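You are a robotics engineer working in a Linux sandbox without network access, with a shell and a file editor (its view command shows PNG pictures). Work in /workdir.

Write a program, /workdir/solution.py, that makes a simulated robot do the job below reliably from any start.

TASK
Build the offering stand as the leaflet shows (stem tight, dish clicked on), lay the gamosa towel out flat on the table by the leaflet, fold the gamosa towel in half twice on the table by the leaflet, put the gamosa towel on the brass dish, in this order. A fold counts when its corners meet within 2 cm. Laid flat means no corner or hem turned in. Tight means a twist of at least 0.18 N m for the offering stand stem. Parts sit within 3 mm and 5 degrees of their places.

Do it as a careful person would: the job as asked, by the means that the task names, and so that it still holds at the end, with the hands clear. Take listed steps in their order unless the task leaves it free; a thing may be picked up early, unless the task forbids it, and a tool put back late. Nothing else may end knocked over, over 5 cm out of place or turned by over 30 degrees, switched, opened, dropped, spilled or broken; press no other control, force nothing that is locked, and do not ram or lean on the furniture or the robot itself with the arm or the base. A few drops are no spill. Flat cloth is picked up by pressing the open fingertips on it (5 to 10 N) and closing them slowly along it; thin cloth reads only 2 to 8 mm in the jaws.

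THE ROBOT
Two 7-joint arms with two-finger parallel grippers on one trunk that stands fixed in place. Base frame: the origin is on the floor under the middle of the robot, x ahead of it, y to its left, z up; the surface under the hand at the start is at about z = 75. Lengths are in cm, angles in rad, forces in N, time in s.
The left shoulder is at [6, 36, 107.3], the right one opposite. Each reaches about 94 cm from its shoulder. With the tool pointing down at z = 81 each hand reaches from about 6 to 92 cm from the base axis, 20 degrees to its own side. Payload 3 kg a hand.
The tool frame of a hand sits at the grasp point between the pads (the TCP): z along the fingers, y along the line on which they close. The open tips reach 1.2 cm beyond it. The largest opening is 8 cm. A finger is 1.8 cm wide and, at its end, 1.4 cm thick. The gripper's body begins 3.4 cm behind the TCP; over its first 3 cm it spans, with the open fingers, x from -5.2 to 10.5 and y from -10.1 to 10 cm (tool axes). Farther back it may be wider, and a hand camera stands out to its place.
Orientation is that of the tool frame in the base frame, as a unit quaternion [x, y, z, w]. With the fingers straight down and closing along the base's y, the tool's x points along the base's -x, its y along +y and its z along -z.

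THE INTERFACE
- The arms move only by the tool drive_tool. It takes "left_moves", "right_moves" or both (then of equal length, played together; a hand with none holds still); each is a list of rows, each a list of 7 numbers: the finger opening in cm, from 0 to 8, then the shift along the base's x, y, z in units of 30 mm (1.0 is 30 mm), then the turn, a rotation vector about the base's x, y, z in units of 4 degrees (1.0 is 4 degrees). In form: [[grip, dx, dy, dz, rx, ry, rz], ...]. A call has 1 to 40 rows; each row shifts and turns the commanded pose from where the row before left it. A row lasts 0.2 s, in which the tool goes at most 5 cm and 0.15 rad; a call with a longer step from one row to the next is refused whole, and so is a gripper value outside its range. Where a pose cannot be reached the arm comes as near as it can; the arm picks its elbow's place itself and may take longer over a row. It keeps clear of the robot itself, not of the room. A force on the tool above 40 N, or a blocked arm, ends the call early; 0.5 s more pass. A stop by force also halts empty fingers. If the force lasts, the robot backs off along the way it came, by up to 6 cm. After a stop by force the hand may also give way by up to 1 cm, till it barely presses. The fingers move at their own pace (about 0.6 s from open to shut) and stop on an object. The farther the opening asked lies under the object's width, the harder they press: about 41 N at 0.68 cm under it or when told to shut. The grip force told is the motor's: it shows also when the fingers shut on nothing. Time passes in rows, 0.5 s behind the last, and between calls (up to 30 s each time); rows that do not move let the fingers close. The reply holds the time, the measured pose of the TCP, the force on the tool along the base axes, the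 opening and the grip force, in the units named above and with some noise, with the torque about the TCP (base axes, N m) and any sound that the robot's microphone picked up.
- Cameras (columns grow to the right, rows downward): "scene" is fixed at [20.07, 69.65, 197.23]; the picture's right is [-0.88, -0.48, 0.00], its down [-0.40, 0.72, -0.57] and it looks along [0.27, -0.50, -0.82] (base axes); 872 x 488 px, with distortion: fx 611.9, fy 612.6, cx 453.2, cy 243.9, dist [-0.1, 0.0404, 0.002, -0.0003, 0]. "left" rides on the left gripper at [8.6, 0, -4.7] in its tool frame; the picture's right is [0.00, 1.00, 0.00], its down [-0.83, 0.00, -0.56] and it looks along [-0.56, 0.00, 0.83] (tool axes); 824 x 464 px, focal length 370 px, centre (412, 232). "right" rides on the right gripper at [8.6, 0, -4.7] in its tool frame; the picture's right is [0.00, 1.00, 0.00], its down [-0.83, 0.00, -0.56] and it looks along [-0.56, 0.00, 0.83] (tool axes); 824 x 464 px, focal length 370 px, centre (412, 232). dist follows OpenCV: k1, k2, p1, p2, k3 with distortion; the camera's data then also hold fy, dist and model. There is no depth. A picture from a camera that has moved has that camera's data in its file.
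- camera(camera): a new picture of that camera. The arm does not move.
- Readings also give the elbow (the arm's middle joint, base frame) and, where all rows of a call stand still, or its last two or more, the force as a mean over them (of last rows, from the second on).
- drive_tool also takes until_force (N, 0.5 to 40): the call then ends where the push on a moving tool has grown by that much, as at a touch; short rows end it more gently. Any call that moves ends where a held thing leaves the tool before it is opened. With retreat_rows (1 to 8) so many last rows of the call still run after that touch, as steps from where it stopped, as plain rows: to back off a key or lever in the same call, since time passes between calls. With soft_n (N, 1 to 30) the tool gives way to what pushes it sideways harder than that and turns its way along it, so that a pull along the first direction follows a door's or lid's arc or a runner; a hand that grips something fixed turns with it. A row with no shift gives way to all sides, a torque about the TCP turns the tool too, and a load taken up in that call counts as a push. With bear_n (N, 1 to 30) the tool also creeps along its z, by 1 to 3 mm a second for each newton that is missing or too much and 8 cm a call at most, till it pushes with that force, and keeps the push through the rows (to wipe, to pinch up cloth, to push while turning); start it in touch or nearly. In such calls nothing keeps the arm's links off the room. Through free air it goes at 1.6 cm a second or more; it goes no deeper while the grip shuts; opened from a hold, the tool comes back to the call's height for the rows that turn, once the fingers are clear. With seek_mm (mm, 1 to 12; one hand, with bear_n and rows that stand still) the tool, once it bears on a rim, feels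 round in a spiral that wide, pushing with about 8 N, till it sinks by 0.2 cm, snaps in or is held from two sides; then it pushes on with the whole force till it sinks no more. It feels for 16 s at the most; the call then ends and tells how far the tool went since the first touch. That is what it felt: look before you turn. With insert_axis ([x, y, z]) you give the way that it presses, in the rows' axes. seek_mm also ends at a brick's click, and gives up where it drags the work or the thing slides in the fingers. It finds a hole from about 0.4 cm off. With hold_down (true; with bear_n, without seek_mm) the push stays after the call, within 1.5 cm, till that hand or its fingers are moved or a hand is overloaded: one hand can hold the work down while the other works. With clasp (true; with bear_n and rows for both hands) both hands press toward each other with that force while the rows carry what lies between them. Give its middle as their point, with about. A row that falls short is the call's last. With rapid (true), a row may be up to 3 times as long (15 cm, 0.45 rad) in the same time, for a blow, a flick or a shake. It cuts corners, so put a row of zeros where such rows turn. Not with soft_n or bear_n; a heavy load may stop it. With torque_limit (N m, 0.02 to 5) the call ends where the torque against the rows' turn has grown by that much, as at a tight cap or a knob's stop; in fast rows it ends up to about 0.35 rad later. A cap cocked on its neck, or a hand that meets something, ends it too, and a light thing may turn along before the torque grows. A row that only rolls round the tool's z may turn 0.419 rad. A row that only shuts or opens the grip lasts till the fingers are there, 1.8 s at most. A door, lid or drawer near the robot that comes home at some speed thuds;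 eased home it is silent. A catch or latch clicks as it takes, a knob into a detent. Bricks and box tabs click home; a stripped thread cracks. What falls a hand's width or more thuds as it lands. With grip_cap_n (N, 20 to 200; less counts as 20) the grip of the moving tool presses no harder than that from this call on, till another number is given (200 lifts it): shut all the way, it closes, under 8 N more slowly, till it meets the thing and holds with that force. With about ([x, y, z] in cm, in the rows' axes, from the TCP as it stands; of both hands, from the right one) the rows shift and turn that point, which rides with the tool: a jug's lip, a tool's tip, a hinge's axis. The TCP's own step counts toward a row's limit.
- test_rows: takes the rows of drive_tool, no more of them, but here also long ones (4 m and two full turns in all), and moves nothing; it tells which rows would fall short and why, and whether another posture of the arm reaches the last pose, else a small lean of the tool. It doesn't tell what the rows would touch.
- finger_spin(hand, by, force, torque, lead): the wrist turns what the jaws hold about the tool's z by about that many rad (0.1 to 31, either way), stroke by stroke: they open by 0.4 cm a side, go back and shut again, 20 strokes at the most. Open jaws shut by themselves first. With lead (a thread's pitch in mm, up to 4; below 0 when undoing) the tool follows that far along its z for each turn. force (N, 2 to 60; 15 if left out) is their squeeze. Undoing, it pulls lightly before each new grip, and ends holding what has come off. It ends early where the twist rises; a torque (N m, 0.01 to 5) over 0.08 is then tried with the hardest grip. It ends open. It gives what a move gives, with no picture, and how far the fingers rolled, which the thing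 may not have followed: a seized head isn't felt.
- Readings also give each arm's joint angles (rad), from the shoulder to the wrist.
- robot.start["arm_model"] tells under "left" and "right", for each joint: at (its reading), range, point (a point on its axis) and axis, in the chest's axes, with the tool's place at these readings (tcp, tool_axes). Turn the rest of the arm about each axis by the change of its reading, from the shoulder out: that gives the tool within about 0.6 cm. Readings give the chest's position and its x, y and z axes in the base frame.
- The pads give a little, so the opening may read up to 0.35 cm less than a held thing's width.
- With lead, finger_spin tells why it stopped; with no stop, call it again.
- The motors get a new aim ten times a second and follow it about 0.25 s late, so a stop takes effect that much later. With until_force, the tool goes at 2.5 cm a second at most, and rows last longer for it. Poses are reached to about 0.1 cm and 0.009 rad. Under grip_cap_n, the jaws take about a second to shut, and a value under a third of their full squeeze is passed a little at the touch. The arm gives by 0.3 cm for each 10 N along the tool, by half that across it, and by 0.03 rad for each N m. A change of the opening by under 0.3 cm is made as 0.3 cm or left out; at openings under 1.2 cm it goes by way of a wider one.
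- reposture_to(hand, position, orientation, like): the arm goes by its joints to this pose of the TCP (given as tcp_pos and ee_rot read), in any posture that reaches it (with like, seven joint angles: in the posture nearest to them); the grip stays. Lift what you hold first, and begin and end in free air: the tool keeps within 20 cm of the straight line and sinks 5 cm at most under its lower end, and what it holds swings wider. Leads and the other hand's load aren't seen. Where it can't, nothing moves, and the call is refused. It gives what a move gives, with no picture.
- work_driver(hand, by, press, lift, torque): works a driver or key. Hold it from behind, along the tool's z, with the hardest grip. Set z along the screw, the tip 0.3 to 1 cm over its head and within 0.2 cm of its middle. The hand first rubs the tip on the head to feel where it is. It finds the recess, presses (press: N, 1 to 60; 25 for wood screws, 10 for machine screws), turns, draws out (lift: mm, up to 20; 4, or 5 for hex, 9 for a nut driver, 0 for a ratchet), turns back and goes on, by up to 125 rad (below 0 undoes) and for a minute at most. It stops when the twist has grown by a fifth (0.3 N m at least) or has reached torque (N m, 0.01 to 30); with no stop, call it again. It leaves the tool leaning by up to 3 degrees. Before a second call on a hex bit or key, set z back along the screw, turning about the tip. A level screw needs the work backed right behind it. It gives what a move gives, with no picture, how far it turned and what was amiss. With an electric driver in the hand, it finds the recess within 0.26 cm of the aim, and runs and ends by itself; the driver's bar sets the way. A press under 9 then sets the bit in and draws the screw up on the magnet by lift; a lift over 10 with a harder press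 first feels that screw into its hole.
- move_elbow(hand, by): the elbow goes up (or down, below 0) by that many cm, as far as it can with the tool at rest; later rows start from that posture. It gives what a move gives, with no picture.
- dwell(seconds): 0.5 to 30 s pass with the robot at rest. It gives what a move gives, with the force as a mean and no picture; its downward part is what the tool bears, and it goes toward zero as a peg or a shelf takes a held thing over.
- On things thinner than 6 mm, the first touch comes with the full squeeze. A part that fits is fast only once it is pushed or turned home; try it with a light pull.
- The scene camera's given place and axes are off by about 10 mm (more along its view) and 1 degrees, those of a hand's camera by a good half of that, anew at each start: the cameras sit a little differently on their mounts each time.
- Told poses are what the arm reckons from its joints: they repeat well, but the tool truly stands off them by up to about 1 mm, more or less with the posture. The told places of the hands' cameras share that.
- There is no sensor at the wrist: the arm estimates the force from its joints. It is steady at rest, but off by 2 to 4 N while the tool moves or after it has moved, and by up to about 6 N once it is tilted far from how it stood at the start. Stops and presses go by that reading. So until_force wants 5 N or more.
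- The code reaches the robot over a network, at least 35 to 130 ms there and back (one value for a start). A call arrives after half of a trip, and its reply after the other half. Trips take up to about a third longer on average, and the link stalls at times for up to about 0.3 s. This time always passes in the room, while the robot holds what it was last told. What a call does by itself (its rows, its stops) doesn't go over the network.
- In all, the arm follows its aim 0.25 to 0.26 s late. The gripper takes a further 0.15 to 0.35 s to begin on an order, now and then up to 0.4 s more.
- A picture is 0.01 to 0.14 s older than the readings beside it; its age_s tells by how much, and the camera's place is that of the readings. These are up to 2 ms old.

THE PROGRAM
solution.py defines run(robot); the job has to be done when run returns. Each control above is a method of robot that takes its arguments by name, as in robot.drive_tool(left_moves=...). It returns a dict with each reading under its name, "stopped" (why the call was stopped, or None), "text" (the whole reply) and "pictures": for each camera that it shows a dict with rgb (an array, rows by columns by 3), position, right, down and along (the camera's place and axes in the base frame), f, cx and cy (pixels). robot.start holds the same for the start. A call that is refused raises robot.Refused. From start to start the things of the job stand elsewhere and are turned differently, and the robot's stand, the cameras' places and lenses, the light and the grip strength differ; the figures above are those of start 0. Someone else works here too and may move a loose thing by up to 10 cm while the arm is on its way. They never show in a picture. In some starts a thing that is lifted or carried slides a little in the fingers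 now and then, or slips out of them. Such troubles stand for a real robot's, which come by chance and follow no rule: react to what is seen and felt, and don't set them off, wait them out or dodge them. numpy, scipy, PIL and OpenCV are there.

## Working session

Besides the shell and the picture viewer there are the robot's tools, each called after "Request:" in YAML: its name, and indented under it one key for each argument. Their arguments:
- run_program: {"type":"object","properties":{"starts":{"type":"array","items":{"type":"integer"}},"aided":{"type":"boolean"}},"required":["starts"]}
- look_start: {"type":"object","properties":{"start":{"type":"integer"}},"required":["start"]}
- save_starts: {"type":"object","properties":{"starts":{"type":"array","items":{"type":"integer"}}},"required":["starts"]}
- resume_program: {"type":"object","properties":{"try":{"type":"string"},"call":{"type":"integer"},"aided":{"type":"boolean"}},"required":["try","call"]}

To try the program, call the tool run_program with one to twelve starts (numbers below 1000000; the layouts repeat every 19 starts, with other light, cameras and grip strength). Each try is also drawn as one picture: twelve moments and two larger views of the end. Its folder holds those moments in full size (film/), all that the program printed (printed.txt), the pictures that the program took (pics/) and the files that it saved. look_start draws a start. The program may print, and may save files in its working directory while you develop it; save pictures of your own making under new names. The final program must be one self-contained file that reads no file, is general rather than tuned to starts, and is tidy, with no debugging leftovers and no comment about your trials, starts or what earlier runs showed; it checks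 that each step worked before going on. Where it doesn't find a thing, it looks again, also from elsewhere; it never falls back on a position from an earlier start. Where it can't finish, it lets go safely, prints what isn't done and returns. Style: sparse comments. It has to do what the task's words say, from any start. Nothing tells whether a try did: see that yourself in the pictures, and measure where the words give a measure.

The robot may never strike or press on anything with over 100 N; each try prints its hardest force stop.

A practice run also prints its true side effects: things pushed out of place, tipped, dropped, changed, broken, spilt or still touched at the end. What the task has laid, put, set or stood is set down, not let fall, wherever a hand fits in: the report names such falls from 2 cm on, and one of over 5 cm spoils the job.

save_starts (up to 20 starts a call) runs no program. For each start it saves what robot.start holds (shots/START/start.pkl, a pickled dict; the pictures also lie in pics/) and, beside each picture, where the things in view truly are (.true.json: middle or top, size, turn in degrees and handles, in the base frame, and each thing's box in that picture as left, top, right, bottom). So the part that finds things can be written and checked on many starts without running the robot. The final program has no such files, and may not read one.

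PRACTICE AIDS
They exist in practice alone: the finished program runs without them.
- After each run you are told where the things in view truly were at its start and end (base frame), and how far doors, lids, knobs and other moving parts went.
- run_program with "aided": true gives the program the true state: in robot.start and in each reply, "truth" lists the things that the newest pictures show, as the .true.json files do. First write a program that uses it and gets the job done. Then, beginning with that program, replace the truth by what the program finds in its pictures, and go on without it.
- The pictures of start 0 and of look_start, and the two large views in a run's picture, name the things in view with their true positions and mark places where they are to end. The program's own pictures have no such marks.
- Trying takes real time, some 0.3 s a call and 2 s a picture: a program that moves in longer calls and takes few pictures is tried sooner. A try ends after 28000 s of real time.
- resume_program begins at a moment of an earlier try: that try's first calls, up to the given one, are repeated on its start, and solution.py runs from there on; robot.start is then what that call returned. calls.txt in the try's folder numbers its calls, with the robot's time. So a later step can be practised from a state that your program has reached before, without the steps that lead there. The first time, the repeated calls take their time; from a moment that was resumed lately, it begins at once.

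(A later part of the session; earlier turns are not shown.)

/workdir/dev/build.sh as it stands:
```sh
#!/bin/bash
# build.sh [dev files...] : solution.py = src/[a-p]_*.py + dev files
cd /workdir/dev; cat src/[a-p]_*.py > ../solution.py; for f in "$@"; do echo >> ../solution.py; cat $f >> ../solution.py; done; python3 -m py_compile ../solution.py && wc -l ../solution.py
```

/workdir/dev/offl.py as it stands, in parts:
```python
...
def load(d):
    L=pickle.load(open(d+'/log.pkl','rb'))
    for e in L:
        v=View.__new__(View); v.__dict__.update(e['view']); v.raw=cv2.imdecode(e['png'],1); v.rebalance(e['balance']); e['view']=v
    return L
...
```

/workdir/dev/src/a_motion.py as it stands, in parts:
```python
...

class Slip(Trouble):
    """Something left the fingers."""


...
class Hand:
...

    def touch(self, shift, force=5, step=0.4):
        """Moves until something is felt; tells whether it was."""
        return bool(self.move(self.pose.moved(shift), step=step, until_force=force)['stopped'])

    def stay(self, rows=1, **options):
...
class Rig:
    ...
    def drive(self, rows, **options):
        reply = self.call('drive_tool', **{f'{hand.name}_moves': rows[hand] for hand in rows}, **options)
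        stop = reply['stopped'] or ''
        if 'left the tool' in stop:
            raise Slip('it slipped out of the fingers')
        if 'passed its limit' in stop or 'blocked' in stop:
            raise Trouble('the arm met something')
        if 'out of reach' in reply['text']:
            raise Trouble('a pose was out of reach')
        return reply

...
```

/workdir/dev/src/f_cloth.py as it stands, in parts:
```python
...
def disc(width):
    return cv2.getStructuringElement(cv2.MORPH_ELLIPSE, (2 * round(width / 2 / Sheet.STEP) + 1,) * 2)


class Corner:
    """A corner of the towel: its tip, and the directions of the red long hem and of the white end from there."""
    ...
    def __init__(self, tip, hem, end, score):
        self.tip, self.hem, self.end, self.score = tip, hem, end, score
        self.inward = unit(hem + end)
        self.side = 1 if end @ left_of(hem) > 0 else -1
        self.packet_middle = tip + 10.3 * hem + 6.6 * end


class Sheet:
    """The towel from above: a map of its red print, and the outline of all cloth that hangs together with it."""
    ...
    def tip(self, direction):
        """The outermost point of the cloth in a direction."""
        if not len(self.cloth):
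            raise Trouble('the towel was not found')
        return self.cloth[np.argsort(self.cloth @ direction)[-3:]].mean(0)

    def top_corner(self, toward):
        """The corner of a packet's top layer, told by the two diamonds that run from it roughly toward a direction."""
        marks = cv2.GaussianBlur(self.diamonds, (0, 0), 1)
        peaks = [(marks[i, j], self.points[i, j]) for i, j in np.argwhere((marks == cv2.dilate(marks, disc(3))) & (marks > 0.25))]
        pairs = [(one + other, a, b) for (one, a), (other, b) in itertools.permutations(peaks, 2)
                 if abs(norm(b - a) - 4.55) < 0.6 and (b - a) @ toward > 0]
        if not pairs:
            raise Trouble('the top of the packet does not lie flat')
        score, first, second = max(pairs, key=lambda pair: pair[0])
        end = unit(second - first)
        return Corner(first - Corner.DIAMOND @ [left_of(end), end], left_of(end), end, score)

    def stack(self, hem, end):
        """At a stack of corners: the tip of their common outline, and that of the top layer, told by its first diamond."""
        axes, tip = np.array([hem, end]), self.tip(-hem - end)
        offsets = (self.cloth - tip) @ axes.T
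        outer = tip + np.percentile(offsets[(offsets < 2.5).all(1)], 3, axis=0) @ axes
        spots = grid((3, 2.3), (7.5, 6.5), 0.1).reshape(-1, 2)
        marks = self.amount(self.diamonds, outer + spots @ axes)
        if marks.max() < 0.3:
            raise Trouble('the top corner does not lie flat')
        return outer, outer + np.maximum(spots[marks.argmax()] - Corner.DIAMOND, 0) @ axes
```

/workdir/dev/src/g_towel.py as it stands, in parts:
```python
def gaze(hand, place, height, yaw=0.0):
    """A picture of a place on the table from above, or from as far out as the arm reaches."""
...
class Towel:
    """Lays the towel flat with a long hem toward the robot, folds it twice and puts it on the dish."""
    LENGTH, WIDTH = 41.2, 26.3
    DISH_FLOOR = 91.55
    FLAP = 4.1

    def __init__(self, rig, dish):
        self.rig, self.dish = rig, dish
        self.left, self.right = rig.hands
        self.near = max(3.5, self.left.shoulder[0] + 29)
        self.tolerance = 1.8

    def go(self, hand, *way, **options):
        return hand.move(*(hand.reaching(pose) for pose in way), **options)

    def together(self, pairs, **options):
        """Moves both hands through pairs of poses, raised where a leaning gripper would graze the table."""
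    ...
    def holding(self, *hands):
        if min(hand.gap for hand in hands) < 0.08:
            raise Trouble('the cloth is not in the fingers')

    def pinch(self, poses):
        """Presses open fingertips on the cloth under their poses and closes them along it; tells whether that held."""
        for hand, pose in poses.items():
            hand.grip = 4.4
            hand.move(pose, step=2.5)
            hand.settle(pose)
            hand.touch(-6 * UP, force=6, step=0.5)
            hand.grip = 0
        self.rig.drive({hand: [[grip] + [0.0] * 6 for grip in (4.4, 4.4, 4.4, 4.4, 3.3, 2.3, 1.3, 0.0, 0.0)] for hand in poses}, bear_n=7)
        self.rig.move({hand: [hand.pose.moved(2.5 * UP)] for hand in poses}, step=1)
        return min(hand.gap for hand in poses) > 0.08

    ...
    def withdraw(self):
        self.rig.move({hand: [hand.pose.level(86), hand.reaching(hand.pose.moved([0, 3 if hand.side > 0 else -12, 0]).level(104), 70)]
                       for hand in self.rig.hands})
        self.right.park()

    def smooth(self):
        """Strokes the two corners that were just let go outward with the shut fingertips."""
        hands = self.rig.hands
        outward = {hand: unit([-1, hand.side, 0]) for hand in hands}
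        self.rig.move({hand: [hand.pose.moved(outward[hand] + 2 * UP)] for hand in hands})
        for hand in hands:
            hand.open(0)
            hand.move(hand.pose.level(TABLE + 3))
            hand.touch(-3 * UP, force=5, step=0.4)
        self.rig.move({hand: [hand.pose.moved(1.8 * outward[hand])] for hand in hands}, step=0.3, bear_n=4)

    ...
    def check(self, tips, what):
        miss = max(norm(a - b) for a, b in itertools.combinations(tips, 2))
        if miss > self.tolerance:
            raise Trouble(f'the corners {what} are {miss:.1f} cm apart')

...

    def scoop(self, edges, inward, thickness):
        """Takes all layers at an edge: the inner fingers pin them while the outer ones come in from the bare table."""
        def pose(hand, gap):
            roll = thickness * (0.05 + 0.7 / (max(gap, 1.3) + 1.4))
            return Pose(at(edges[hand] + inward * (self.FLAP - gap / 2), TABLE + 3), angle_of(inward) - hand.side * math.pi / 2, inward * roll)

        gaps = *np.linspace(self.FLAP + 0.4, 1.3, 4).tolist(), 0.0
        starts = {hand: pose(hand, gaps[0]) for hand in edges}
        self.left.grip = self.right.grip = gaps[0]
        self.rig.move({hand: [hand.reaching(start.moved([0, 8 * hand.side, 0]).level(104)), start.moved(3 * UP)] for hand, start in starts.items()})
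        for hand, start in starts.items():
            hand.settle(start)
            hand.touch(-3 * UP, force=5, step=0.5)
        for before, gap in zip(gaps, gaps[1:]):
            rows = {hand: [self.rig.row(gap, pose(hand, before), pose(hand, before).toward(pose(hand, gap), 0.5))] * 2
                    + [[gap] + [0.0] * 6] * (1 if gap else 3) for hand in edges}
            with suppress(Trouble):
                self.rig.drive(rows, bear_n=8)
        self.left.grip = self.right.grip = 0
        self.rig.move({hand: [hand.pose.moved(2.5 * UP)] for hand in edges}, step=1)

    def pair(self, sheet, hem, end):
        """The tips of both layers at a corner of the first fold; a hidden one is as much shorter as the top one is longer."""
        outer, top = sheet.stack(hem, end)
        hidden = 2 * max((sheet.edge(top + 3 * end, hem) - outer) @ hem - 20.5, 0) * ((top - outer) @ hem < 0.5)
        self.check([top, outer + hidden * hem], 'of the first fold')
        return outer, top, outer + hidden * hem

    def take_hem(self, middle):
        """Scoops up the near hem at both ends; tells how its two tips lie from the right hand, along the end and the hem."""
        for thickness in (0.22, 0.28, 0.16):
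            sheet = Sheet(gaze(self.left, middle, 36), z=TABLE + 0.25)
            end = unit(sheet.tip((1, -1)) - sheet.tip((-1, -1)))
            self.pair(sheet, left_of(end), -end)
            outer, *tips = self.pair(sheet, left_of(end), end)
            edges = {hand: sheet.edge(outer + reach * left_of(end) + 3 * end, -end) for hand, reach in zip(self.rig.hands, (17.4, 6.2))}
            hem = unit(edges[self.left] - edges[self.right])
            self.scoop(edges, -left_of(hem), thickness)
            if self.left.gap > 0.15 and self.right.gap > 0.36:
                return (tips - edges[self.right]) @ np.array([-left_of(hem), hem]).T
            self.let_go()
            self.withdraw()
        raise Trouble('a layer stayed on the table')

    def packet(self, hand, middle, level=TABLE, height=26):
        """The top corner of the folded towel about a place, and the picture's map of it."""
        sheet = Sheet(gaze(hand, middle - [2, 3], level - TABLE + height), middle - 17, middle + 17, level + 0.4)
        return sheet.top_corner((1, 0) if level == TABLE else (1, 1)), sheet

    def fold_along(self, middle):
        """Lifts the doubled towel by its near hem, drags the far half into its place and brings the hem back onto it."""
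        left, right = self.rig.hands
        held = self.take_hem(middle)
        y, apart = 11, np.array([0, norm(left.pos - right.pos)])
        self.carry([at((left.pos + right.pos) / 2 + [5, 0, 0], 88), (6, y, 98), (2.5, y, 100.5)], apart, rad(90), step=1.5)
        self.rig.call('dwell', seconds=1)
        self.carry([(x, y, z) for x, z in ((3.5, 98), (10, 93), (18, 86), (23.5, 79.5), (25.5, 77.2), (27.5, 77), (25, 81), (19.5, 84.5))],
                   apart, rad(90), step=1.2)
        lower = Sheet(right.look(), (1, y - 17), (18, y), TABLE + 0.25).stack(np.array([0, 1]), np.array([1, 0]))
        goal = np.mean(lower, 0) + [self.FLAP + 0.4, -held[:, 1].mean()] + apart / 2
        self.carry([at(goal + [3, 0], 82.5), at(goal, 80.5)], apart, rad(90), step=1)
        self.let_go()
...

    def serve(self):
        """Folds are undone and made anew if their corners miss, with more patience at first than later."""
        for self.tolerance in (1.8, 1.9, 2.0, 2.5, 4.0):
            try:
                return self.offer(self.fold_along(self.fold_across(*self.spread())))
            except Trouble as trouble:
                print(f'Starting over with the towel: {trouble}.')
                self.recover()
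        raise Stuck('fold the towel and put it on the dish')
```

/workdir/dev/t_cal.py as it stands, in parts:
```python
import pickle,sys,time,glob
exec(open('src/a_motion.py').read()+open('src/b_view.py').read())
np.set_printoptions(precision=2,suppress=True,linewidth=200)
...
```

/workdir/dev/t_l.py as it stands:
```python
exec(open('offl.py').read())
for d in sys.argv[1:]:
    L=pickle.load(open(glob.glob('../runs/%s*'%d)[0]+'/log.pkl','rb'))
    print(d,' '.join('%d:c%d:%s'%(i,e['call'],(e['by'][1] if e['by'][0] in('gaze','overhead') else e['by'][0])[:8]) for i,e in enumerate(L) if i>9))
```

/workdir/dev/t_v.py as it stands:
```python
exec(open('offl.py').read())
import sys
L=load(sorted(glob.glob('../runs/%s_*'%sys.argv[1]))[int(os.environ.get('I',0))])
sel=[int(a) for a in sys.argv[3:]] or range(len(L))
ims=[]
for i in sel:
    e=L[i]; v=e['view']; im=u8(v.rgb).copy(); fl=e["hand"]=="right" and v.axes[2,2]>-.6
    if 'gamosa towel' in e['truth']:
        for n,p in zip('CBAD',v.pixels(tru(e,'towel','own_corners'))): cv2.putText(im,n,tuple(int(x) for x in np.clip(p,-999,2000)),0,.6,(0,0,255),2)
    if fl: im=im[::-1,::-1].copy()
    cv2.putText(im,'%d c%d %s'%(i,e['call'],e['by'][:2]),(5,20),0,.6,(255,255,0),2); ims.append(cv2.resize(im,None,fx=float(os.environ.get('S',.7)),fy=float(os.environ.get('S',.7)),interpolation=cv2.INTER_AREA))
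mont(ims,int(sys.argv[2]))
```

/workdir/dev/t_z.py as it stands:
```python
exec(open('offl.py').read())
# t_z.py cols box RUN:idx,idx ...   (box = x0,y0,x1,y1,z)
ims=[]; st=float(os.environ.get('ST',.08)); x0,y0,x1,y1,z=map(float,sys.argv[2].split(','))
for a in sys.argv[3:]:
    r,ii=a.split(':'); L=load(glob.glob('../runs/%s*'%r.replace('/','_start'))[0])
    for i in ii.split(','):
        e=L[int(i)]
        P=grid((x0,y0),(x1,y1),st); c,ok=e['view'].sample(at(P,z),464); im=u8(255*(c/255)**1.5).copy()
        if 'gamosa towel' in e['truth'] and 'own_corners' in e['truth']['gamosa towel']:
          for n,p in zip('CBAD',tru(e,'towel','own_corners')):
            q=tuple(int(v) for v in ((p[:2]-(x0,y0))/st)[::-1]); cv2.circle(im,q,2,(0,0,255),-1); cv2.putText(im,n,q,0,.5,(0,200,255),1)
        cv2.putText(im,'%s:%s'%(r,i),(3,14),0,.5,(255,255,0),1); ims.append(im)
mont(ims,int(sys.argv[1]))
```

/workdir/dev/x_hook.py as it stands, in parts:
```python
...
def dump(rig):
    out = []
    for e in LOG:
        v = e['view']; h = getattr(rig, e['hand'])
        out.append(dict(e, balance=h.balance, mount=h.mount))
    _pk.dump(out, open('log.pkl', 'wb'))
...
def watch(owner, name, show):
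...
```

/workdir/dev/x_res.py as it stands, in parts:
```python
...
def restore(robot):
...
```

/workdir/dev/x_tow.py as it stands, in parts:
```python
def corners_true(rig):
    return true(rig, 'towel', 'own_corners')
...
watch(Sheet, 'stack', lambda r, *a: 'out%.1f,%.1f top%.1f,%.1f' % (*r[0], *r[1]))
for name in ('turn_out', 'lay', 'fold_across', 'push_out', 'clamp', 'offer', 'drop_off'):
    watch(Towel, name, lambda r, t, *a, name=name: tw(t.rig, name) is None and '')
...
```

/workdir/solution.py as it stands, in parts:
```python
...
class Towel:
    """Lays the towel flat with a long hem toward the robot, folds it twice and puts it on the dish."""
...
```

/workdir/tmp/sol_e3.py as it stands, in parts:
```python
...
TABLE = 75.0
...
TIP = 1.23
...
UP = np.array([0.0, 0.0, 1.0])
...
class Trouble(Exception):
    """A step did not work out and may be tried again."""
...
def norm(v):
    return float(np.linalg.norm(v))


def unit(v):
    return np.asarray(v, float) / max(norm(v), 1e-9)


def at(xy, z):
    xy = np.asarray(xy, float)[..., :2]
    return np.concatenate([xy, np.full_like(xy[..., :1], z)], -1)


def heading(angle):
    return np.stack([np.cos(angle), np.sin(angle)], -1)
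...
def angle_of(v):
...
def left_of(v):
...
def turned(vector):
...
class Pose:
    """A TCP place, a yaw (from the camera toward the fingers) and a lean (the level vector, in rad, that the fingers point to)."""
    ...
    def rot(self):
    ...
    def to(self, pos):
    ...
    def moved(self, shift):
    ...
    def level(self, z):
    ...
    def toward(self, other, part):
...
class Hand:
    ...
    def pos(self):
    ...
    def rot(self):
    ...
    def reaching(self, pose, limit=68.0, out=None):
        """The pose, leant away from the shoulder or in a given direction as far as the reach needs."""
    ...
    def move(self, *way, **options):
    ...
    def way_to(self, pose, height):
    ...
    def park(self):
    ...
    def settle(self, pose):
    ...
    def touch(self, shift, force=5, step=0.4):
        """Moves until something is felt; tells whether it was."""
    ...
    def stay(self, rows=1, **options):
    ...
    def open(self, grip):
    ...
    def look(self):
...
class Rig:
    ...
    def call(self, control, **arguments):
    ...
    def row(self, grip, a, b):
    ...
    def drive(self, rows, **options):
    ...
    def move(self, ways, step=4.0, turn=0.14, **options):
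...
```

```bash
cd /workdir/dev; cp src/g_towel.py ../tmp/g_towel_115.py; cp src/f_cloth.py ../tmp/f_cloth_115.py
python3 - <<'E'
import re
s=open('src/g_towel.py').read()
a=s.index('    def scoop(self'); b=s.index('    def serve(self')
new='''    def pair(self, sheet, hem, end):
        """Checks a corner of the first fold; a hidden layer is as much shorter as the top one is longer."""
        outer, top = sheet.stack(hem, end)
        hidden = 2 * max((sheet.edge(top + 3 * end, hem) - outer) @ hem - 20.5, 0) * ((top - outer) @ hem < 0.5)
        self.check([top, outer + hidden * hem], 'of the first fold')

    def folded(self, hand, middle, size, level=TABLE):
        """The top corner of the folded towel about a place, and the picture's map of it."""
        sheet = Sheet(gaze(hand, middle - [2, 3], level - TABLE + 17 + 0.7 * size[1]), middle - 19, middle + 19, level + 0.3)
        return sheet.top_corner((1, 0) if level == TABLE else (1, 1)), sheet

    def push_out(self, corner, size):
        """Pushes the folded towel by its long crease, turning it, till its corners stand out over the table's edge."""
        hand = self.left
        for _ in range(4):
            middle = corner.middle(size)
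            behind = corner.hem if size[0] < size[1] else corner.end
            turn = rad(60) - angle_of(corner.hem)
            spin = turned(UP * turn)[:2, :2]
            way = heading(min(angle_of(behind) + turn / 2, rad(62)))
            shift = -way * max((middle + spin @ (corner.tip - middle))[0] + 4.5, 0) / way[0]
            lever = (size @ size / 14 * turn - 0.5 * size.min() * shift @ left_of(behind) * (size[0] < size[1]) * 0) / (norm(shift) + 0.1)
            finger = middle + size.min() / 2 * behind + np.clip(lever, 4.8 - size.max() / 2, size.max() / 2 - 4.8) * left_of(behind)
            start = Pose(at(finger + 2.5 * behind, TABLE + 3), angle_of(behind) - math.pi * (size[0] < size[1]))
            hand.grip = 6
            self.go(hand, *hand.way_to(start, 83))
            hand.touch(-3 * UP, step=0.5)
            z = hand.pos[2] + 0.2
            self.go(hand, start.level(z), start.to(at(finger + 0.5 * behind, z)),
                    Pose(at(middle + shift + spin @ (finger - middle), z), start.yaw + turn), step=0.5, turn=0.04)
            hand.move(hand.pose.moved(at(behind, 6)))
            corner, sheet = self.folded(hand, middle + shift, size)
            if corner.tip[0] < -3.5:
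                return corner, sheet
        raise Trouble('the towel did not slide to the edge')

    def clamp(self, spot, pointing, least):
        """Takes overhanging corners by their faces: the lower finger comes under them and lifts them against the upper one."""
        hand = self.right
        under = Pose(at(spot, TABLE - 0.3), pointing + rad(90), heading(pointing) * self.SLANT)
        back = at(-4.5 * heading(pointing), 0)
        hand.grip = 7.5
        hand.move(under.moved([5, -6, 24]), under.moved(back + 8 * UP))
        hand.move(under.moved(back), under, under.moved(3 * UP), step=0.8)
        hand.open(0)
        hand.stay(2)
        if hand.gap < least:
            raise Trouble('not all layers are in the fingers')

    def scoop(self, edge, inward):
        """Takes a hem with the left hand: the inner finger pins it while the outer one comes in from the bare table."""
        def pose(gap):
            return Pose(at(edge + inward * (self.FLAP - gap / 2), TABLE + 3), angle_of(inward) - math.pi / 2,
                        inward * (0.01 + 0.15 / (max(gap, 1.3) + 1.4)))

        hand, gaps = self.left, (*np.linspace(self.FLAP + 0.4, 1.3, 4).tolist(), 0.0)
        hand.grip, start = gaps[0], pose(gaps[0])
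        self.go(hand, start.moved([0, 6, 12]), start.moved(3 * UP))
        hand.settle(start)
        hand.touch(-3 * UP, force=5, step=0.5)
        for before, gap in zip(gaps, gaps[1:]):
            half = self.rig.row(gap, pose(before), pose(before).toward(pose(gap), 0.5))
            with suppress(Trouble):
                self.rig.drive({hand: [half] * 2 + [[gap] + [0.0] * 6] * (1 if gap else 3)}, bear_n=8)
        hand.grip = 0
        hand.move(hand.pose.moved(2 * UP), step=1)

    def take_hem(self, middle):
        """Takes the near hem of the doubled towel, the right hand at its corners and the left one at the crease."""
        corner, sheet = self.folded(self.left, middle, self.DOUBLED)
        for end in (corner.end, -corner.end):
            self.pair(sheet, corner.hem, end)
        corner, sheet = self.push_out(corner, self.DOUBLED)
        edge = sheet.edge(corner.tip + 17.4 * corner.hem + 3 * corner.end, -corner.end)
        self.go(self.left, Pose(at(edge + [0, 14], 100), rad(-90)))
        self.clamp(corner.tip + 2 * corner.hem + 2.6 * corner.end, angle_of(corner.end), 0.17)
        self.scoop(edge, corner.end)
        return corner

    def sling(self, stations, span, **options):
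        """Moves the held hem through stations: the right fingertips' place, the heading of the hem and the slope of the cloth."""
        pairs = []
        for place, angle, slope in stations:
            hem, ahead, slope = heading(rad(angle)), heading(rad(angle - 90)), rad(slope)
            near = self.right.reaching(Pose(place, rad(angle), ahead * np.clip(slope, 0, self.SLANT)), 70)
            far = place + at(span * hem, 0) + (self.FLAP - self.DEPTH) * at(ahead * math.sin(slope), -math.cos(slope))
            far = self.left.reaching(Pose(far, rad(angle - 180)), 70)
            pairs.append({hand: pose.moved(-TIP * pose.rot[:, 2]) for hand, pose in ((self.right, near), (self.left, far))})
        self.together(pairs, **options)

    def fold_along(self, middle):
        """Lifts the doubled towel by its near hem, drags the far half into its place and brings the hem back onto it."""
        left, right = self.rig.hands
        corner = self.take_hem(middle)
        y, span, angle = 3, (left.pos - right.pos)[:2] @ corner.hem, math.degrees(angle_of(corner.hem))
        self.sling([(at(right.pos[:2] + 3 * corner.end, 86), angle, 40), ((3, y + 1, 97), 75, 15), ((1.5, y, 101.5), 90, 0)], span, step=1.5)
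        self.rig.call('dwell', seconds=1)
        self.sling([((x, y, z), 90, slope) for x, z, slope in ((2.5, 98.5, 0), (9, 94, -15), (17, 87, -40), (23, 79.5, -70), (25.5, 76.4, -85),
                                                               (28, 76.2, -90), (25.5, 80, -60), (19, 84, 0))], span, step=1.2)
        lower = Sheet(right.look(), (0.5, y - 12), (16, y + 4), TABLE + 0.25).stack(np.array([0, 1]), np.array([1, 0]))
        goal = np.mean(lower, 0) + [self.DEPTH, 2]
        self.sling([(at(goal + [4, 0], 81.5), 90, 55), (at(goal, 78.5), 90, 80)], span, step=1)
        left.grip, right.grip = 7, 3
        self.rig.drive({hand: [[hand.grip] + [0.0] * 6] * 2 for hand in self.rig.hands})
        right.move(right.pose.moved([-4, 0, 1.5]), step=1)
        self.withdraw()
        corner, _ = self.folded(left, lower[0] + [6.6, 10.3], self.PACKET)
        self.check([*lower, corner.tip], 'of the second fold')
        return corner

    def offer(self, corner):
        """Takes the packet by its corners and draws it over the rim onto the dish."""
        hand = self.right
        corner, _ = self.push_out(corner, self.PACKET)
        self.left.park()
        inward = unit(3.6 * corner.hem + 2.6 * corner.end)
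        self.clamp(corner.tip + inward * min((-0.3 - corner.tip[0]) / inward[0], 4.6), rad(45), 0.36)
        start, (x, y) = hand.pose, self.dish + [1.2, 0]
        self.go(hand, start.moved([2, 2, 7]), Pose((11, start.pos[1] + 4, 101), start.yaw),
                Pose((x, y + 26, 113), math.pi), step=1.5, turn=0.1)
        self.holding(hand)
        self.go(hand, *(Pose((x, y + ahead, z), math.pi, (0, rad(lean)))
                        for ahead, z, lean in ((12, 110, 0), (2, 103, 10), (-6.7, 95.5, 20))), step=1.2)
        self.holding(hand)
        hand.open(4)
        hand.move(hand.pose.moved([0, -3, 4]), hand.pose.level(106), step=1.5)
        corner, sheet = self.folded(hand, self.dish, self.PACKET, self.DISH_FLOOR)
        self.check(sheet.stack(corner.hem, corner.end), 'on the dish')
        if norm(corner.middle(self.PACKET) - self.dish) > 6:
            raise Trouble('the packet is not in the middle of the dish')

'''
new=new.replace("lever = (size @ size / 14 * turn - 0.5 * size.min() * shift @ left_of(behind) * (size[0] < size[1]) * 0) / (norm(shift) + 0.1)",
 "lever = (size @ size / 14 * turn - size.min() / 2 * shift @ left_of(spin @ behind + behind) / 2) / (norm(shift) + 0.1)")
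s=s[:a]+new+s[b:]
s=s.replace("    FLAP = 4.1\n","    DOUBLED, PACKET = np.array([20.6, 26.3]), np.array([20.6, 13.2])\n    FLAP, DEPTH, SLANT = 4.1, 2.6, rad(44)\n")
open('src/g_towel.py','w').write(s)
s=open('src/f_cloth.py').read()
s=s.replace("        self.packet_middle = tip + 10.3 * hem + 6.6 * end\n","\n    def middle(self, size):\n        return self.tip + size @ [self.hem, self.end] / 2\n")
a=s.index('    def top_corner'); b=s.index('    def stack')
s=s[:a]+'''    def top_corner(self, toward):
        """The corner of a folded towel's top layer, told by the row of diamonds that runs from it roughly toward a direction."""
        marks = cv2.GaussianBlur(self.diamonds, (0, 0), 1)
        peaks = self.points[(marks == cv2.dilate(marks, disc(3))) & (marks > 0.25)]
        pairs = [(a, b) for a, b in itertools.permutations(peaks, 2) if abs(norm(b - a) - 4.5) < 0.7 and (b - a) @ toward > 0]
        if not pairs:
            raise Trouble('the top layer does not lie flat')
        first, second = min(pairs, key=lambda pair: pair[0] @ toward)
        end = unit(sum(b - a for a, b in pairs if unit(b - a) @ unit(second - first) > 0.95))
        return Corner(first - Corner.DIAMOND @ [left_of(end), end], left_of(end), end, 1.0)

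'''+s[b:]
open('src/f_cloth.py','w').write(s)
E
grep -n "lever" src/g_towel.py
```

```text
325:            lever = (size @ size / 14 * turn - size.min() / 2 * shift @ left_of(spin @ behind + behind) / 2) / (norm(shift) + 0.1)
326:            finger = middle + size.min() / 2 * behind + np.clip(lever, 4.8 - size.max() / 2, size.max() / 2 - 4.8) * left_of(behind)
```

```bash
cd /workdir/dev; cat > x_snap.py <<'E'
def snap(t, tag):
    t.right.look(); k = corners_true(t.rig); r = t.right; tipp = r.pos + TIP * r.rot[:, 2]
    print('\n', CALLS[0], tag, 'C-B', (k[0] - k[1]).round(1), 'D-A', (k[3] - k[2]).round(1), 'B', k[1].round(1), 'A-tip(tool)', ((k[2] - tipp) @ r.rot).round(1), 'gap', t.left.gap, t.right.gap, end=' ')
_sl = Towel.sling
def _sling(self, st, span, **o):
    for part in ([st[:2], st[2:6], st[6:]] if len(st) > 6 else [st]):
        _sl(self, part, span, **o); snap(self, str(np.round(part[-1][0], 1)))
Towel.sling = _sling
watch(Towel, 'clamp', lambda r, t, *a: snap(t, 'clamped'))
watch(Towel, 'scoop', lambda r, t, *a: snap(t, 'scooped'))
E
sed -i "/watch(Towel, 'scoop'/d; s/('turn_out', 'lay', 'fold_across', 'push_out', 'clamp', 'offer', 'drop_off')/('turn_out', 'lay', 'fold_across', 'push_out', 'offer', 'drop_off')/" x_tow.py
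cat > x_e4.py <<'E'
def run(robot):
    rig, dish = restore(robot); t = Towel(rig, dish); t.tolerance = 9
    try: t.fold_along(np.array([t.near + 13, 16]))
    except Trouble as e: print('TROUBLE', e); tw(rig)
    finally: dump(rig)
E
./build.sh x_hook.py x_res.py x_tow.py x_snap.py x_e4.py; python3 - <<'E'
exec(open('offl.py').read())
L=load('../runs/114_start116')
for i,z,tw,m in ((0,75.3,(1,0),(16,16)),(2,75.3,(1,0),(10,10)),(3,75.3,(1,0),(6,10)),(4,91.9,(1,1),(22,-30))):
    m=np.array(m); c=Sheet(L[i]['view'],m-19,m+19,z).top_corner(tw); print(c.tip,math.degrees(angle_of(c.hem)))
E
python3 -m pyflakes ../solution.py 2>/dev/null | head
```

```text
1678 ../solution.py
[3.96 4.64] 90.7902365024292
[4.66 0.57] 86.72951207681645
[-3.72  5.24] 63.43494882292201
[ 22.92 -41.02] 111.80140948635182
```

Request:
resume_program:
  try: "113_start116"
  call: 297
  aided: true

```text
start 116: the program ran to its end; ended at 526 s after 6 calls; force stops 1, the hardest at 40 N; side effects: none; picture: runs/116_start116/film.png
truly, at the start (base frame, cm): offering stand foot middle [65.0, -30.5, 80.3], turned -90.0 degrees; petal ring middle [48.4, -17.5, 75.6], turned 8.0 degrees; silver collar middle [50.0, -28.1, 76.0], turned 5.0 degrees; offering stand stem middle [49.0, -37.4, 77.4], turned -170.0 degrees; brass dish middle [64.0, -4.0, 76.7], turned -90.0 degrees; gamosa towel middle [57.5, 26.8, 76.9], its own corners [[51.3, 30.7, 76.1], [51.1, 17.8, 78.3], [60.0, 12.0, 76.1], [63.4, 31.8, 75.1]], 28% lying open; table by the leaflet top [64.5, 0.0, 75.0], turned -90.0 degrees; brass dish top [64.0, -4.0, 76.5], turned -90.0 degrees
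truly, at the end (base frame, cm): offering stand foot middle [64.6, -30.2, 80.3], turned -91.0 degrees; brass dish middle [64.6, -30.2, 91.7], turned -134.0 degrees; gamosa towel middle [59.2, 14.9, 75.2], its own corners [[73.1, 5.0, 75.3], [71.9, 5.6, 75.2], [45.5, 5.2, 75.1], [46.4, 4.7, 75.5]], 52% lying open; table by the leaflet top [64.5, 0.0, 75.0], turned -90.0 degrees; brass dish top [64.6, -30.2, 91.5], turned -134.0 degrees; offering stand leaflet middle [90.0, 0.0, 88.3], turned -90.0 degrees; chair middle [78.0, 50.1, 45.9], turned -4.0 degrees
tc4.0,4.6@91:1.0 out2.9,4.8 top3.9,4.9 chk1.0 out30.3,5.0 top30.3,5.0 chk0.6 
  !call 4 the arm met something [('l', [23.2, 28.0, 76.2], 6.01)] []
TROUBLE the arm met something

 W5 49  30.6,5.0,75.3 29.4,5.6,75.2 3.0,5.2,75.1 3.9,4.7,75.5 0.52 76.7  PAIRS 1.1 1.3
```

```bash
cd /workdir/dev; S=.5 python3 t_v.py 116 4
```

```text
(no output)
```

View /workdir/tmp/a.png

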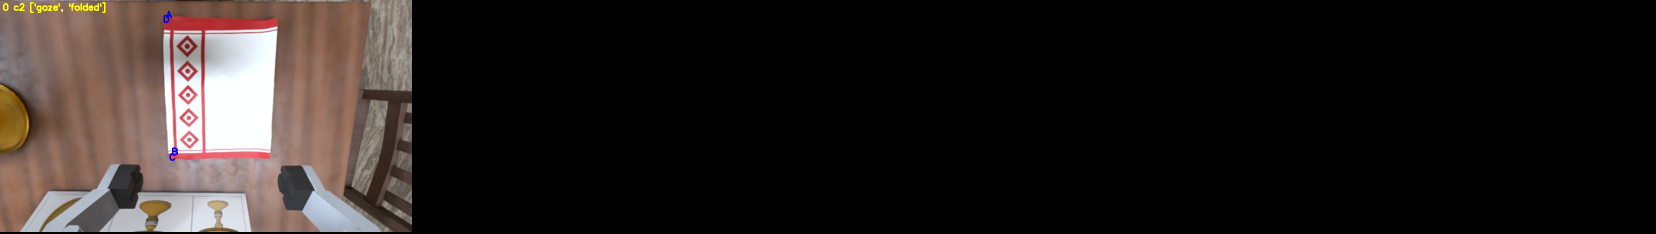

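```bash
cd /workdir/runs; tail -8 116_start116/calls.txt | cut -c1-300; grep -c . 116_start116/calls.txt; ls 116_start116; grep -h "the arm met\|passed its" 11*/printed.txt | cut -c1-200 | head
```

```text
296 518.5 s reposture_to
297 518.5 s camera
298 518.6 s camera
299 520.0 s drive_tool
300 520.1 s camera
301 524.2 s drive_tool
302 525.8 s drive_tool
303 525.9 s camera
303
calls.txt
film
film.png
log.pkl
pics
printed.txt
solution.py
  !call 255 the arm met something [('l', [15.0, 32.1, 85.3], 8.0)] []
  !call 36 the arm met something [('r', [22.0, -30.4, 82.7], 5.15)] []
Could not put the petal ring on the rod: the arm met something.
  !call 38 the arm met something [('r', [19.2, -28.4, 87.0], 5.15)] []
Could not put the petal ring on the rod: the arm met something.
  !call 156 the arm met something [('r', [22.6, -31.8, 90.6], 5.28)] []
Could not screw the stem tight: the arm met something.
  !call 158 the arm met something [('r', [18.0, -33.5, 90.5], 5.28)] []
Could not screw the stem tight: the arm met something.
  !call 160 the arm met something [('r', [15.5, -34.4, 90.4], 5.28)] []
```

```bash
cd /workdir/dev; python3 - <<'E'
s=open('src/a_motion.py').read()
s=s.replace('''class Slip(Trouble):
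    """Something left the fingers."""
''','''class Bump(Trouble):
    """The arm met more force than it allows."""
''')
s=s.replace("raise Slip('it slipped out of the fingers')","raise Trouble('it slipped out of the fingers')").replace("raise Trouble('the arm met something')","raise Bump('the arm met something')")
s=s.replace('''    def touch(self, shift, force=5, step=0.4):
        """Moves until something is felt; tells whether it was."""
        return bool(self.move(self.pose.moved(shift), step=step, until_force=force)['stopped'])
''','''    def touch(self, shift, force=5, step=0.3):
        """Moves until something is felt; tells whether it was."""
        with suppress(Bump):
            return bool(self.move(self.pose.moved(shift), step=step, until_force=force)['stopped'])
        return True
''')
open('src/a_motion.py','w').write(s)
s=open('src/g_towel.py').read()
s=s.replace("hand.touch(-3 * UP, step=0.5)","hand.touch(-3 * UP)").replace("hand.touch(-3 * UP, force=5, step=0.5)","hand.touch(-3 * UP)").replace("hand.touch(-3 * UP, force=5, step=0.4)","hand.touch(-3 * UP)")
s=s.replace("hand.touch(-6 * UP, force=6, step=0.5)","hand.touch(-6 * UP, force=6, step=0.4)")
open('src/g_towel.py','w').write(s)
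E
grep -n "Slip" src/*.py x_*.py | head -3; ./build.sh x_hook.py x_res.py x_tow.py x_snap.py x_e4.py
```

```text
1680 ../solution.py
```

Request:
resume_program:
  try: "113_start116"
  call: 297
  aided: true

```text
start 116: the program ran to its end; ended at 601 s after 46 calls; force stops 0; side effects: none; picture: runs/117_start116/film.png
truly, at the start (base frame, cm): offering stand foot middle [65.0, -30.5, 80.3], turned -90.0 degrees; petal ring middle [48.4, -17.5, 75.6], turned 8.0 degrees; silver collar middle [50.0, -28.1, 76.0], turned 5.0 degrees; offering stand stem middle [49.0, -37.4, 77.4], turned -170.0 degrees; brass dish middle [64.0, -4.0, 76.7], turned -90.0 degrees; gamosa towel middle [57.5, 26.8, 76.9], its own corners [[51.3, 30.7, 76.1], [51.1, 17.8, 78.3], [60.0, 12.0, 76.1], [63.4, 31.8, 75.1]], 28% lying open; table by the leaflet top [64.5, 0.0, 75.0], turned -90.0 degrees; brass dish top [64.0, -4.0, 76.5], turned -90.0 degrees
truly, at the end (base frame, cm): offering stand foot middle [64.6, -30.2, 80.3], turned -91.0 degrees; brass dish middle [64.6, -30.2, 91.7], turned -134.0 degrees; gamosa towel middle [52.7, 10.1, 75.4], its own corners [[46.4, -0.1, 75.1], [46.5, 0.6, 75.3], [45.8, 1.0, 75.4], [46.4, 0.6, 75.8]], 27% lying open; table by the leaflet top [64.5, 0.0, 75.0], turned -90.0 degrees; brass dish top [64.6, -30.2, 91.5], turned -134.0 degrees; offering stand leaflet middle [90.0, 0.0, 88.3], turned -90.0 degrees
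tc4.0,4.6@91:1.0 out2.9,4.8 top3.9,4.9 chk1.0 out30.3,5.0 top30.3,5.0 chk0.6 tc-4.0,5.6@57:1.0 
 W9 52 push_out 18.3,-9.0,75.3 17.7,-7.9,75.2 -3.5,6.6,72.7 -3.7,5.7,74.0 0.51 76.7  PAIRS 1.3 1.6 c0.27 
 15 clamped C-B [ 0.7 -1.1  0.2] D-A [-0.3 -0.6  0. ] B [17.7 -7.9 75.2] A-tip(tool) [ 0.5  0.  -2.7] gap 8.0 0.27 
 24 scooped C-B [ 0.7 -1.   0.1] D-A [-0.3 -0.6  0. ] B [18.1 -7.8 75.2] A-tip(tool) [ 0.5  0.  -2.7] gap 0.67 0.27 
 26 [  1.5   3.  101.5] C-B [ 2.2 -0.7 -0.5] D-A [ 0.1 -0.5 -0.1] B [ 1.   0.2 78. ] A-tip(tool) [ 0.6  0.1 -2.7] gap 0.65 0.27 
 29 [ 9  3 94] C-B [ 0.7 -0.7 -0.1] D-A [ 0.1 -0.5 -0.1] B [ 1.6  0.9 75.2] A-tip(tool) [ 0.6 -0.  -2.7] gap 0.65 0.27 
 31 [28.   3.  76.2] C-B [-0.1 -0.7 -0.2] D-A [ 0.1 -0.5 -0.2] B [ 4.8  0.5 75.8] A-tip(tool) [ 0.6  0.  -2.8] gap 0.65 0.27 
 33 [19  3 84] C-B [ 0.  -0.7 -0.2] D-A [ 0.1 -0.5 -0.2] B [ 4.7  0.5 75.8] A-tip(tool) [ 0.7  0.  -2.7] gap 0.65 0.27 out4.0,0.0 top4.4,0.7 
 36 [ 6.8  2.4 78.5] C-B [ 0.  -0.7 -0.2] D-A [ 0.1 -0.5  0. ] B [ 4.   0.6 75.8] A-tip(tool) [ 0.6  0.  -2.7] gap 0.65 0.27 tc3.9,0.6@87:1.0 chk0.8 
 W45 57 packet 3.9,-0.1,75.1 4.0,0.6,75.3 3.3,1.0,75.4 3.9,0.6,75.8 0.27 77.9  SPREAD 1.3/1.3
```

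```bash
cd /workdir/dev; S=.5 python3 t_v.py 117 4
```

```text
(no output)
```

View /workdir/tmp/a.png

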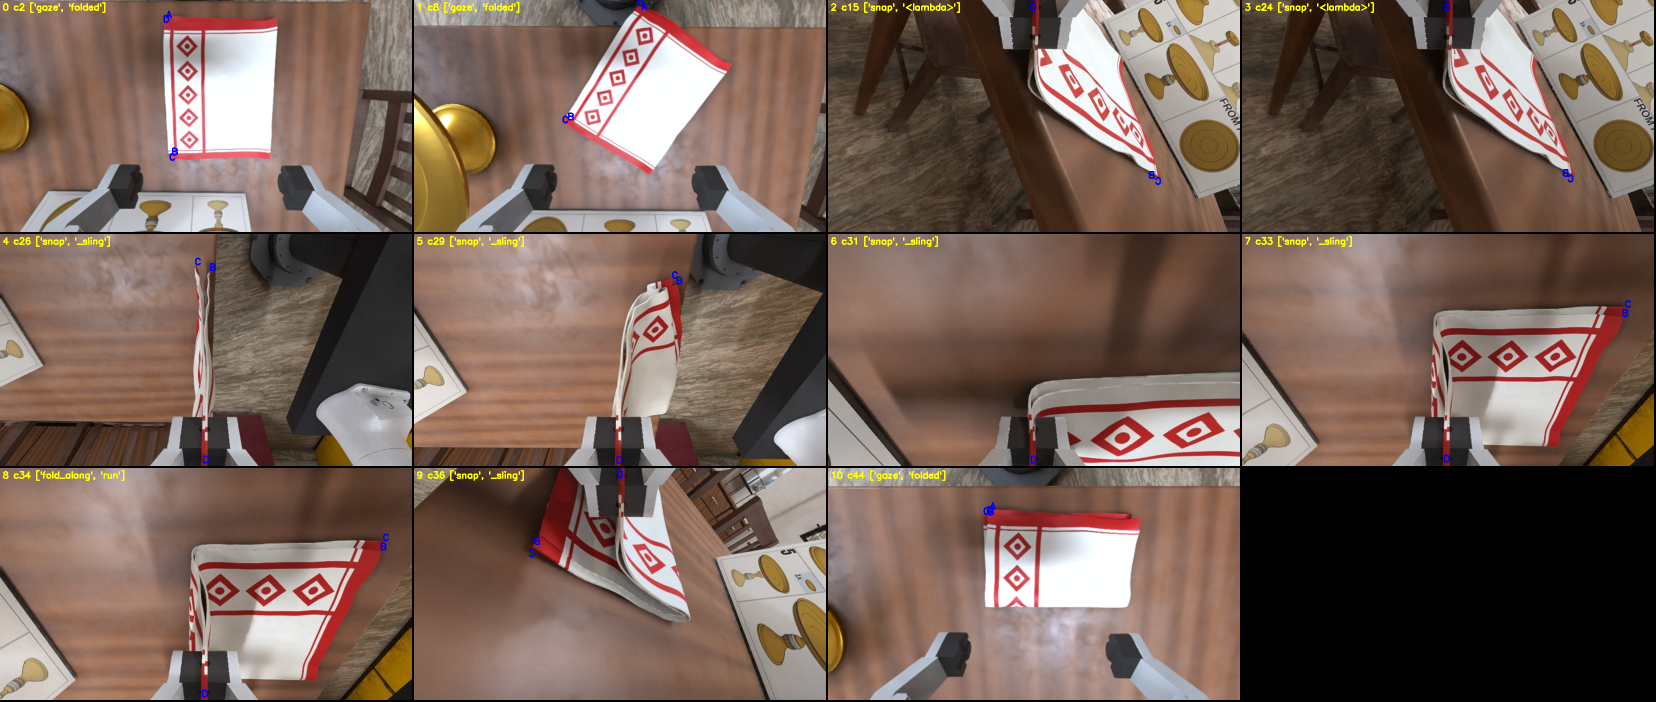

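```bash
cd /workdir
for s in 114 115 119 121 125 127; do echo "== $s"; cut -c1-420 runs/113_start$s/printed.txt | head -22; done; cd dev; python3 t_l.py 113_start121 113_start127 113_start119 | cut -c1-2000 | sed 's/[0-9]*:c[0-9]*:\(tighten\|find\|pick_upr\|over_rod\|sweep\|dish_swi\|see_dish\|place_di\) //g'
```

```text
== 114
STATE 181 {'dish': [25.7, -28.09]} 29 <18.2,11.9R0.6> <18.0,12.6R0.5 9.5,17.4L0.4> p0.24 <> p0.48 
 W212 36 turn_out 24.5,11.1,76.7 18.6,39.4,75.1 12.9,38.9,96.0 11.2,15.0,75.1 0.31 96.0  <11.4,15.1L0.9> <11.5,15.1L0.9 14.7,23.1R0.3> 
  !call 219 a pose was out of reach [('r', [14.4, 16.3, 76.5], 4.4)] ['right hand out of reach, approached as far as the arm can: row 11 (row 11: the arm is stretched; short by 0.6 cm and 0.0 rad)']
Could not lay the towel flat: a pose was out of reach.

 W222 38 drop_off 24.8,11.2,76.8 18.6,39.4,75.1 13.5,27.2,75.8 12.1,14.9,75.1 0.34 82.1  
  !call 237 a pose was out of reach [('r', [14.4, 16.4, 88.5], 7.0)] ['right hand out of reach, approached as far as the arm can: row 4 (row 4: the arm would meet the other arm; short by 3.8 cm and 0.0 rad)']
Starting over with the towel: a pose was out of reach.

  !call 252 a pose was out of reach [('r', [14.4, 16.4, 88.4], 7.0)] ['right hand out of reach, approached as far as the arm can: row 1 (row 1: the arm would meet the other arm; short by 3.9 cm and 0.0 rad)']
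Not done: a pose was out of reach, and what follows it.

  !call 255 the arm met something [('l', [15.0, 32.1, 85.3], 8.0)] []

  !call 270 a pose was out of reach [('r', [14.3, 16.5, 93.0], 8.0)] ['right hand out of reach, approached as far as the arm can: row 2 (row 2: the arm would meet the other arm; short by 3.3 cm and 0.0 rad)']
== 115
STATE 176 {'dish': [24.05, -28.64]} 27 <17.6,11.7R0.7> <17.6,12.2R0.5 8.8,17.1L0.4> p0.26 <> p0.46 
 W205 34 turn_out 25.1,4.9,75.3 17.7,39.0,75.1 11.7,37.9,95.2 10.9,14.3,75.1 0.31 95.2  <11.0,14.1L0.9> <11.0,14.2L0.9> p0.20 
 W251 41 lay 28.0,-2.8,75.1 22.7,36.7,75.1 2.8,39.0,75.7 3.2,-1.2,75.1 0.9 76.8  <27.9,-2.6R0.9 3.0,39.5R0.9 3.1,-1.4L0.9> <3.2,39.1R0.9 2.5,30.3L0.3> p0.26 <2.5,-0.6L0.9 2.2,7.8R0.3> p0.44 
 W290 48 lay 29.5,-3.7,75.1 28.9,37.7,75.1 2.4,37.8,75.6 2.8,-3.7,75.1 1.0 75.6  <29.4,-3.8R1.0 29.1,38.1L1.0 2.6,38.2R0.9 2.9,-3.6L0.9> <2.8,38.0R0.9 2.2,29.6L0.3> p0.26 <2.2,-2.3L0.9 1.8,6.5R0.3> CAP
== 119
STATE 188 {'dish': [23.54, -29.52]} 32 <17.4,11.5R0.9> <17.6,11.9R0.5 9.1,16.8L0.4> p0.25 <20.1,3.4R0.9> p0.24 
 W216 38 turn_out 26.0,4.1,75.1 16.6,38.8,75.1 12.0,37.7,94.7 12.1,17.1,76.9 0.31 95.1  <11.7,17.3L0.8 26.1,4.0R0.7> <12.1,16.8L0.7 15.5,25.0R0.3> p0.27 
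 W266 45 lay 28.7,-4.7,75.1 26.2,33.8,75.1 3.0,37.6,75.6 2.2,-3.8,75.7 1.0 75.7  <3.0,37.8R1.0 28.8,-4.8R0.9 2.1,-4.2L0.9> <3.2,37.6R0.8 2.4,29.3L0.3> p0.28 <1.9,-2.3L0.8 1.5,5.9R0.3> p0.21 CAP
== 121

  !call 36 the arm met something [('r', [22.0, -30.4, 82.7], 5.15)] []
Could not put the petal ring on the rod: the arm met something.

  !call 38 the arm met something [('r', [19.2, -28.4, 87.0], 5.15)] []
Could not put the petal ring on the rod: the arm met something.
STATE 231 {'dish': [21.59, -30.92]} 35 <17.3,11.8R0.9> <17.8,12.5R0.5 9.2,17.3L0.4> p0.31 <22.1,4.9R0.9> p0.29 
 W261 42 turn_out 24.7,4.1,75.1 18.6,36.7,75.1 12.0,40.3,94.0 13.9,17.8,77.6 0.29 95.1  <> p0.38 
 W275 45 turn_out 22.8,3.6,76.3 18.8,36.3,75.1 12.0,40.3,94.0 14.2,17.4,77.7 0.29 95.1  <> p0.43 
 W290 49 turn_out 24.4,3.6,76.5 18.9,36.1,75.1 12.0,40.4,94.0 15.1,16.9,77.7 0.28 95.0  <> Could not lay the towel flat: no second corner showed.

 W295 50 drop_off 24.6,3.7,76.5 18.9,36.1,75.1 12.0,28.2,75.1 15.1,16.9,77.7 0.31 80.1  CAP
== 125

  !call 74 the arm met something [('r', [6.2, -20.4, 84.3], 5.29)] []
Could not put the stem on the rod: the arm met something.

  !call 76 the arm met something [('r', [6.2, -20.2, 84.3], 5.29)] []
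Could not put the stem on the rod: the arm met something.

  !call 78 the arm met something [('r', [6.2, -20.1, 84.4], 5.29)] []
Could not put the stem on the rod: the arm met something.

  !call 80 the arm met something [('r', [6.2, -20.2, 84.4], 5.29)] []
Could not put the stem on the rod: the arm met something.

  !call 82 the arm met something [('r', [6.1, -20.0, 83.4], 5.29)] []
Could not put the stem on the rod: the arm met something.
Not done: put the stem on the rod, and what follows it.
== 127
Could not put the stem on the rod: the stem has moved.

  !call 209 it slipped out of the fingers [('r', [6.4, -3.9, 88.7], 0.0)] []
Could not click the dish on: it slipped out of the fingers.

  !call 242 it slipped out of the fingers [('r', [9.6, -3.6, 102.9], 0.0)] []
Could not click the dish on: it slipped out of the fingers.
STATE 288 {'dish': [24.82, -28.89]} 34 <17.4,12.2R0.9> <17.7,12.4R0.5 8.9,17.6L0.4> p0.29 <12.2,3.8R0.9> p0.29 
 W315 41 turn_out 26.5,3.9,75.7 19.3,36.1,75.1 12.1,39.9,94.1 12.7,15.9,78.3 0.29 94.8  <> p0.34 
 W330 45 turn_out 25.6,4.9,75.9 18.8,36.9,75.1 12.1,39.9,94.1 15.2,15.3,77.8 0.26 94.8  <> p0.35 
 W345 49 turn_out 25.4,4.3,75.8 18.9,36.5,75.1 12.1,39.9,94.1 16.6,13.4,75.1 0.26 94.8  <25.4,4.7R0.8> Could not lay the towel flat: no second corner showed.

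 W350 50 drop_off 25.5,4.7,75.9 18.9,36.5,75.1 10.8,27.4,75.1 16.6,13.5,75.1 0.3 79.4  CAP
113_start121 44:c234:spread 45:c236:pinch_co 46:c248:second_c 47:c263:second_c 48:c277:second_c 49:c292:second_c
113_start127 62:c291:spread 63:c293:pinch_co 64:c303:second_c 65:c317:second_c 66:c332:second_c 67:c347:second_c
113_start119 36:c191:spread 37:c193:pinch_co 38:c204:second_c 39:c218:second_c 40:c220:pinch_co 41:c268:spread 42:c270:pinch_co 43:c279:pinch_co
```

```bash
cd /workdir/dev; python3 t_l.py 113_start114 113_start115 113_start116 | sed 's/[0-9]*:c[0-9]*:\(tighten\|find\|pick_upr\|over_rod\|sweep\|dish_swi\|see_dish\|place_di\) //g'; ST=.125 python3 t_z.py 4 0,-4,34,44,75.3 113/121:44,46,47 113/127:64,65,67 113/119:38,39 113/116:38,39,40 113/114:38
```

```text
113_start114 36:c184:spread 37:c186:pinch_co 38:c198:second_c 39:c214:second_c 40:c216:pinch_co
113_start115 36:c179:spread 37:c181:pinch_co 38:c193:second_c 39:c207:second_c 40:c209:pinch_co 41:c253:spread 42:c255:pinch_co 43:c262:pinch_co 44:c292:spread 45:c294:pinch_co 46:c303:pinch_co
113_start116 36:c190:spread 37:c192:pinch_co 38:c203:second_c 39:c218:second_c 40:c220:pinch_co 41:c228:pinch_co 42:c273:spread 43:c276:fold_acr 44:c299:take_hem
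```

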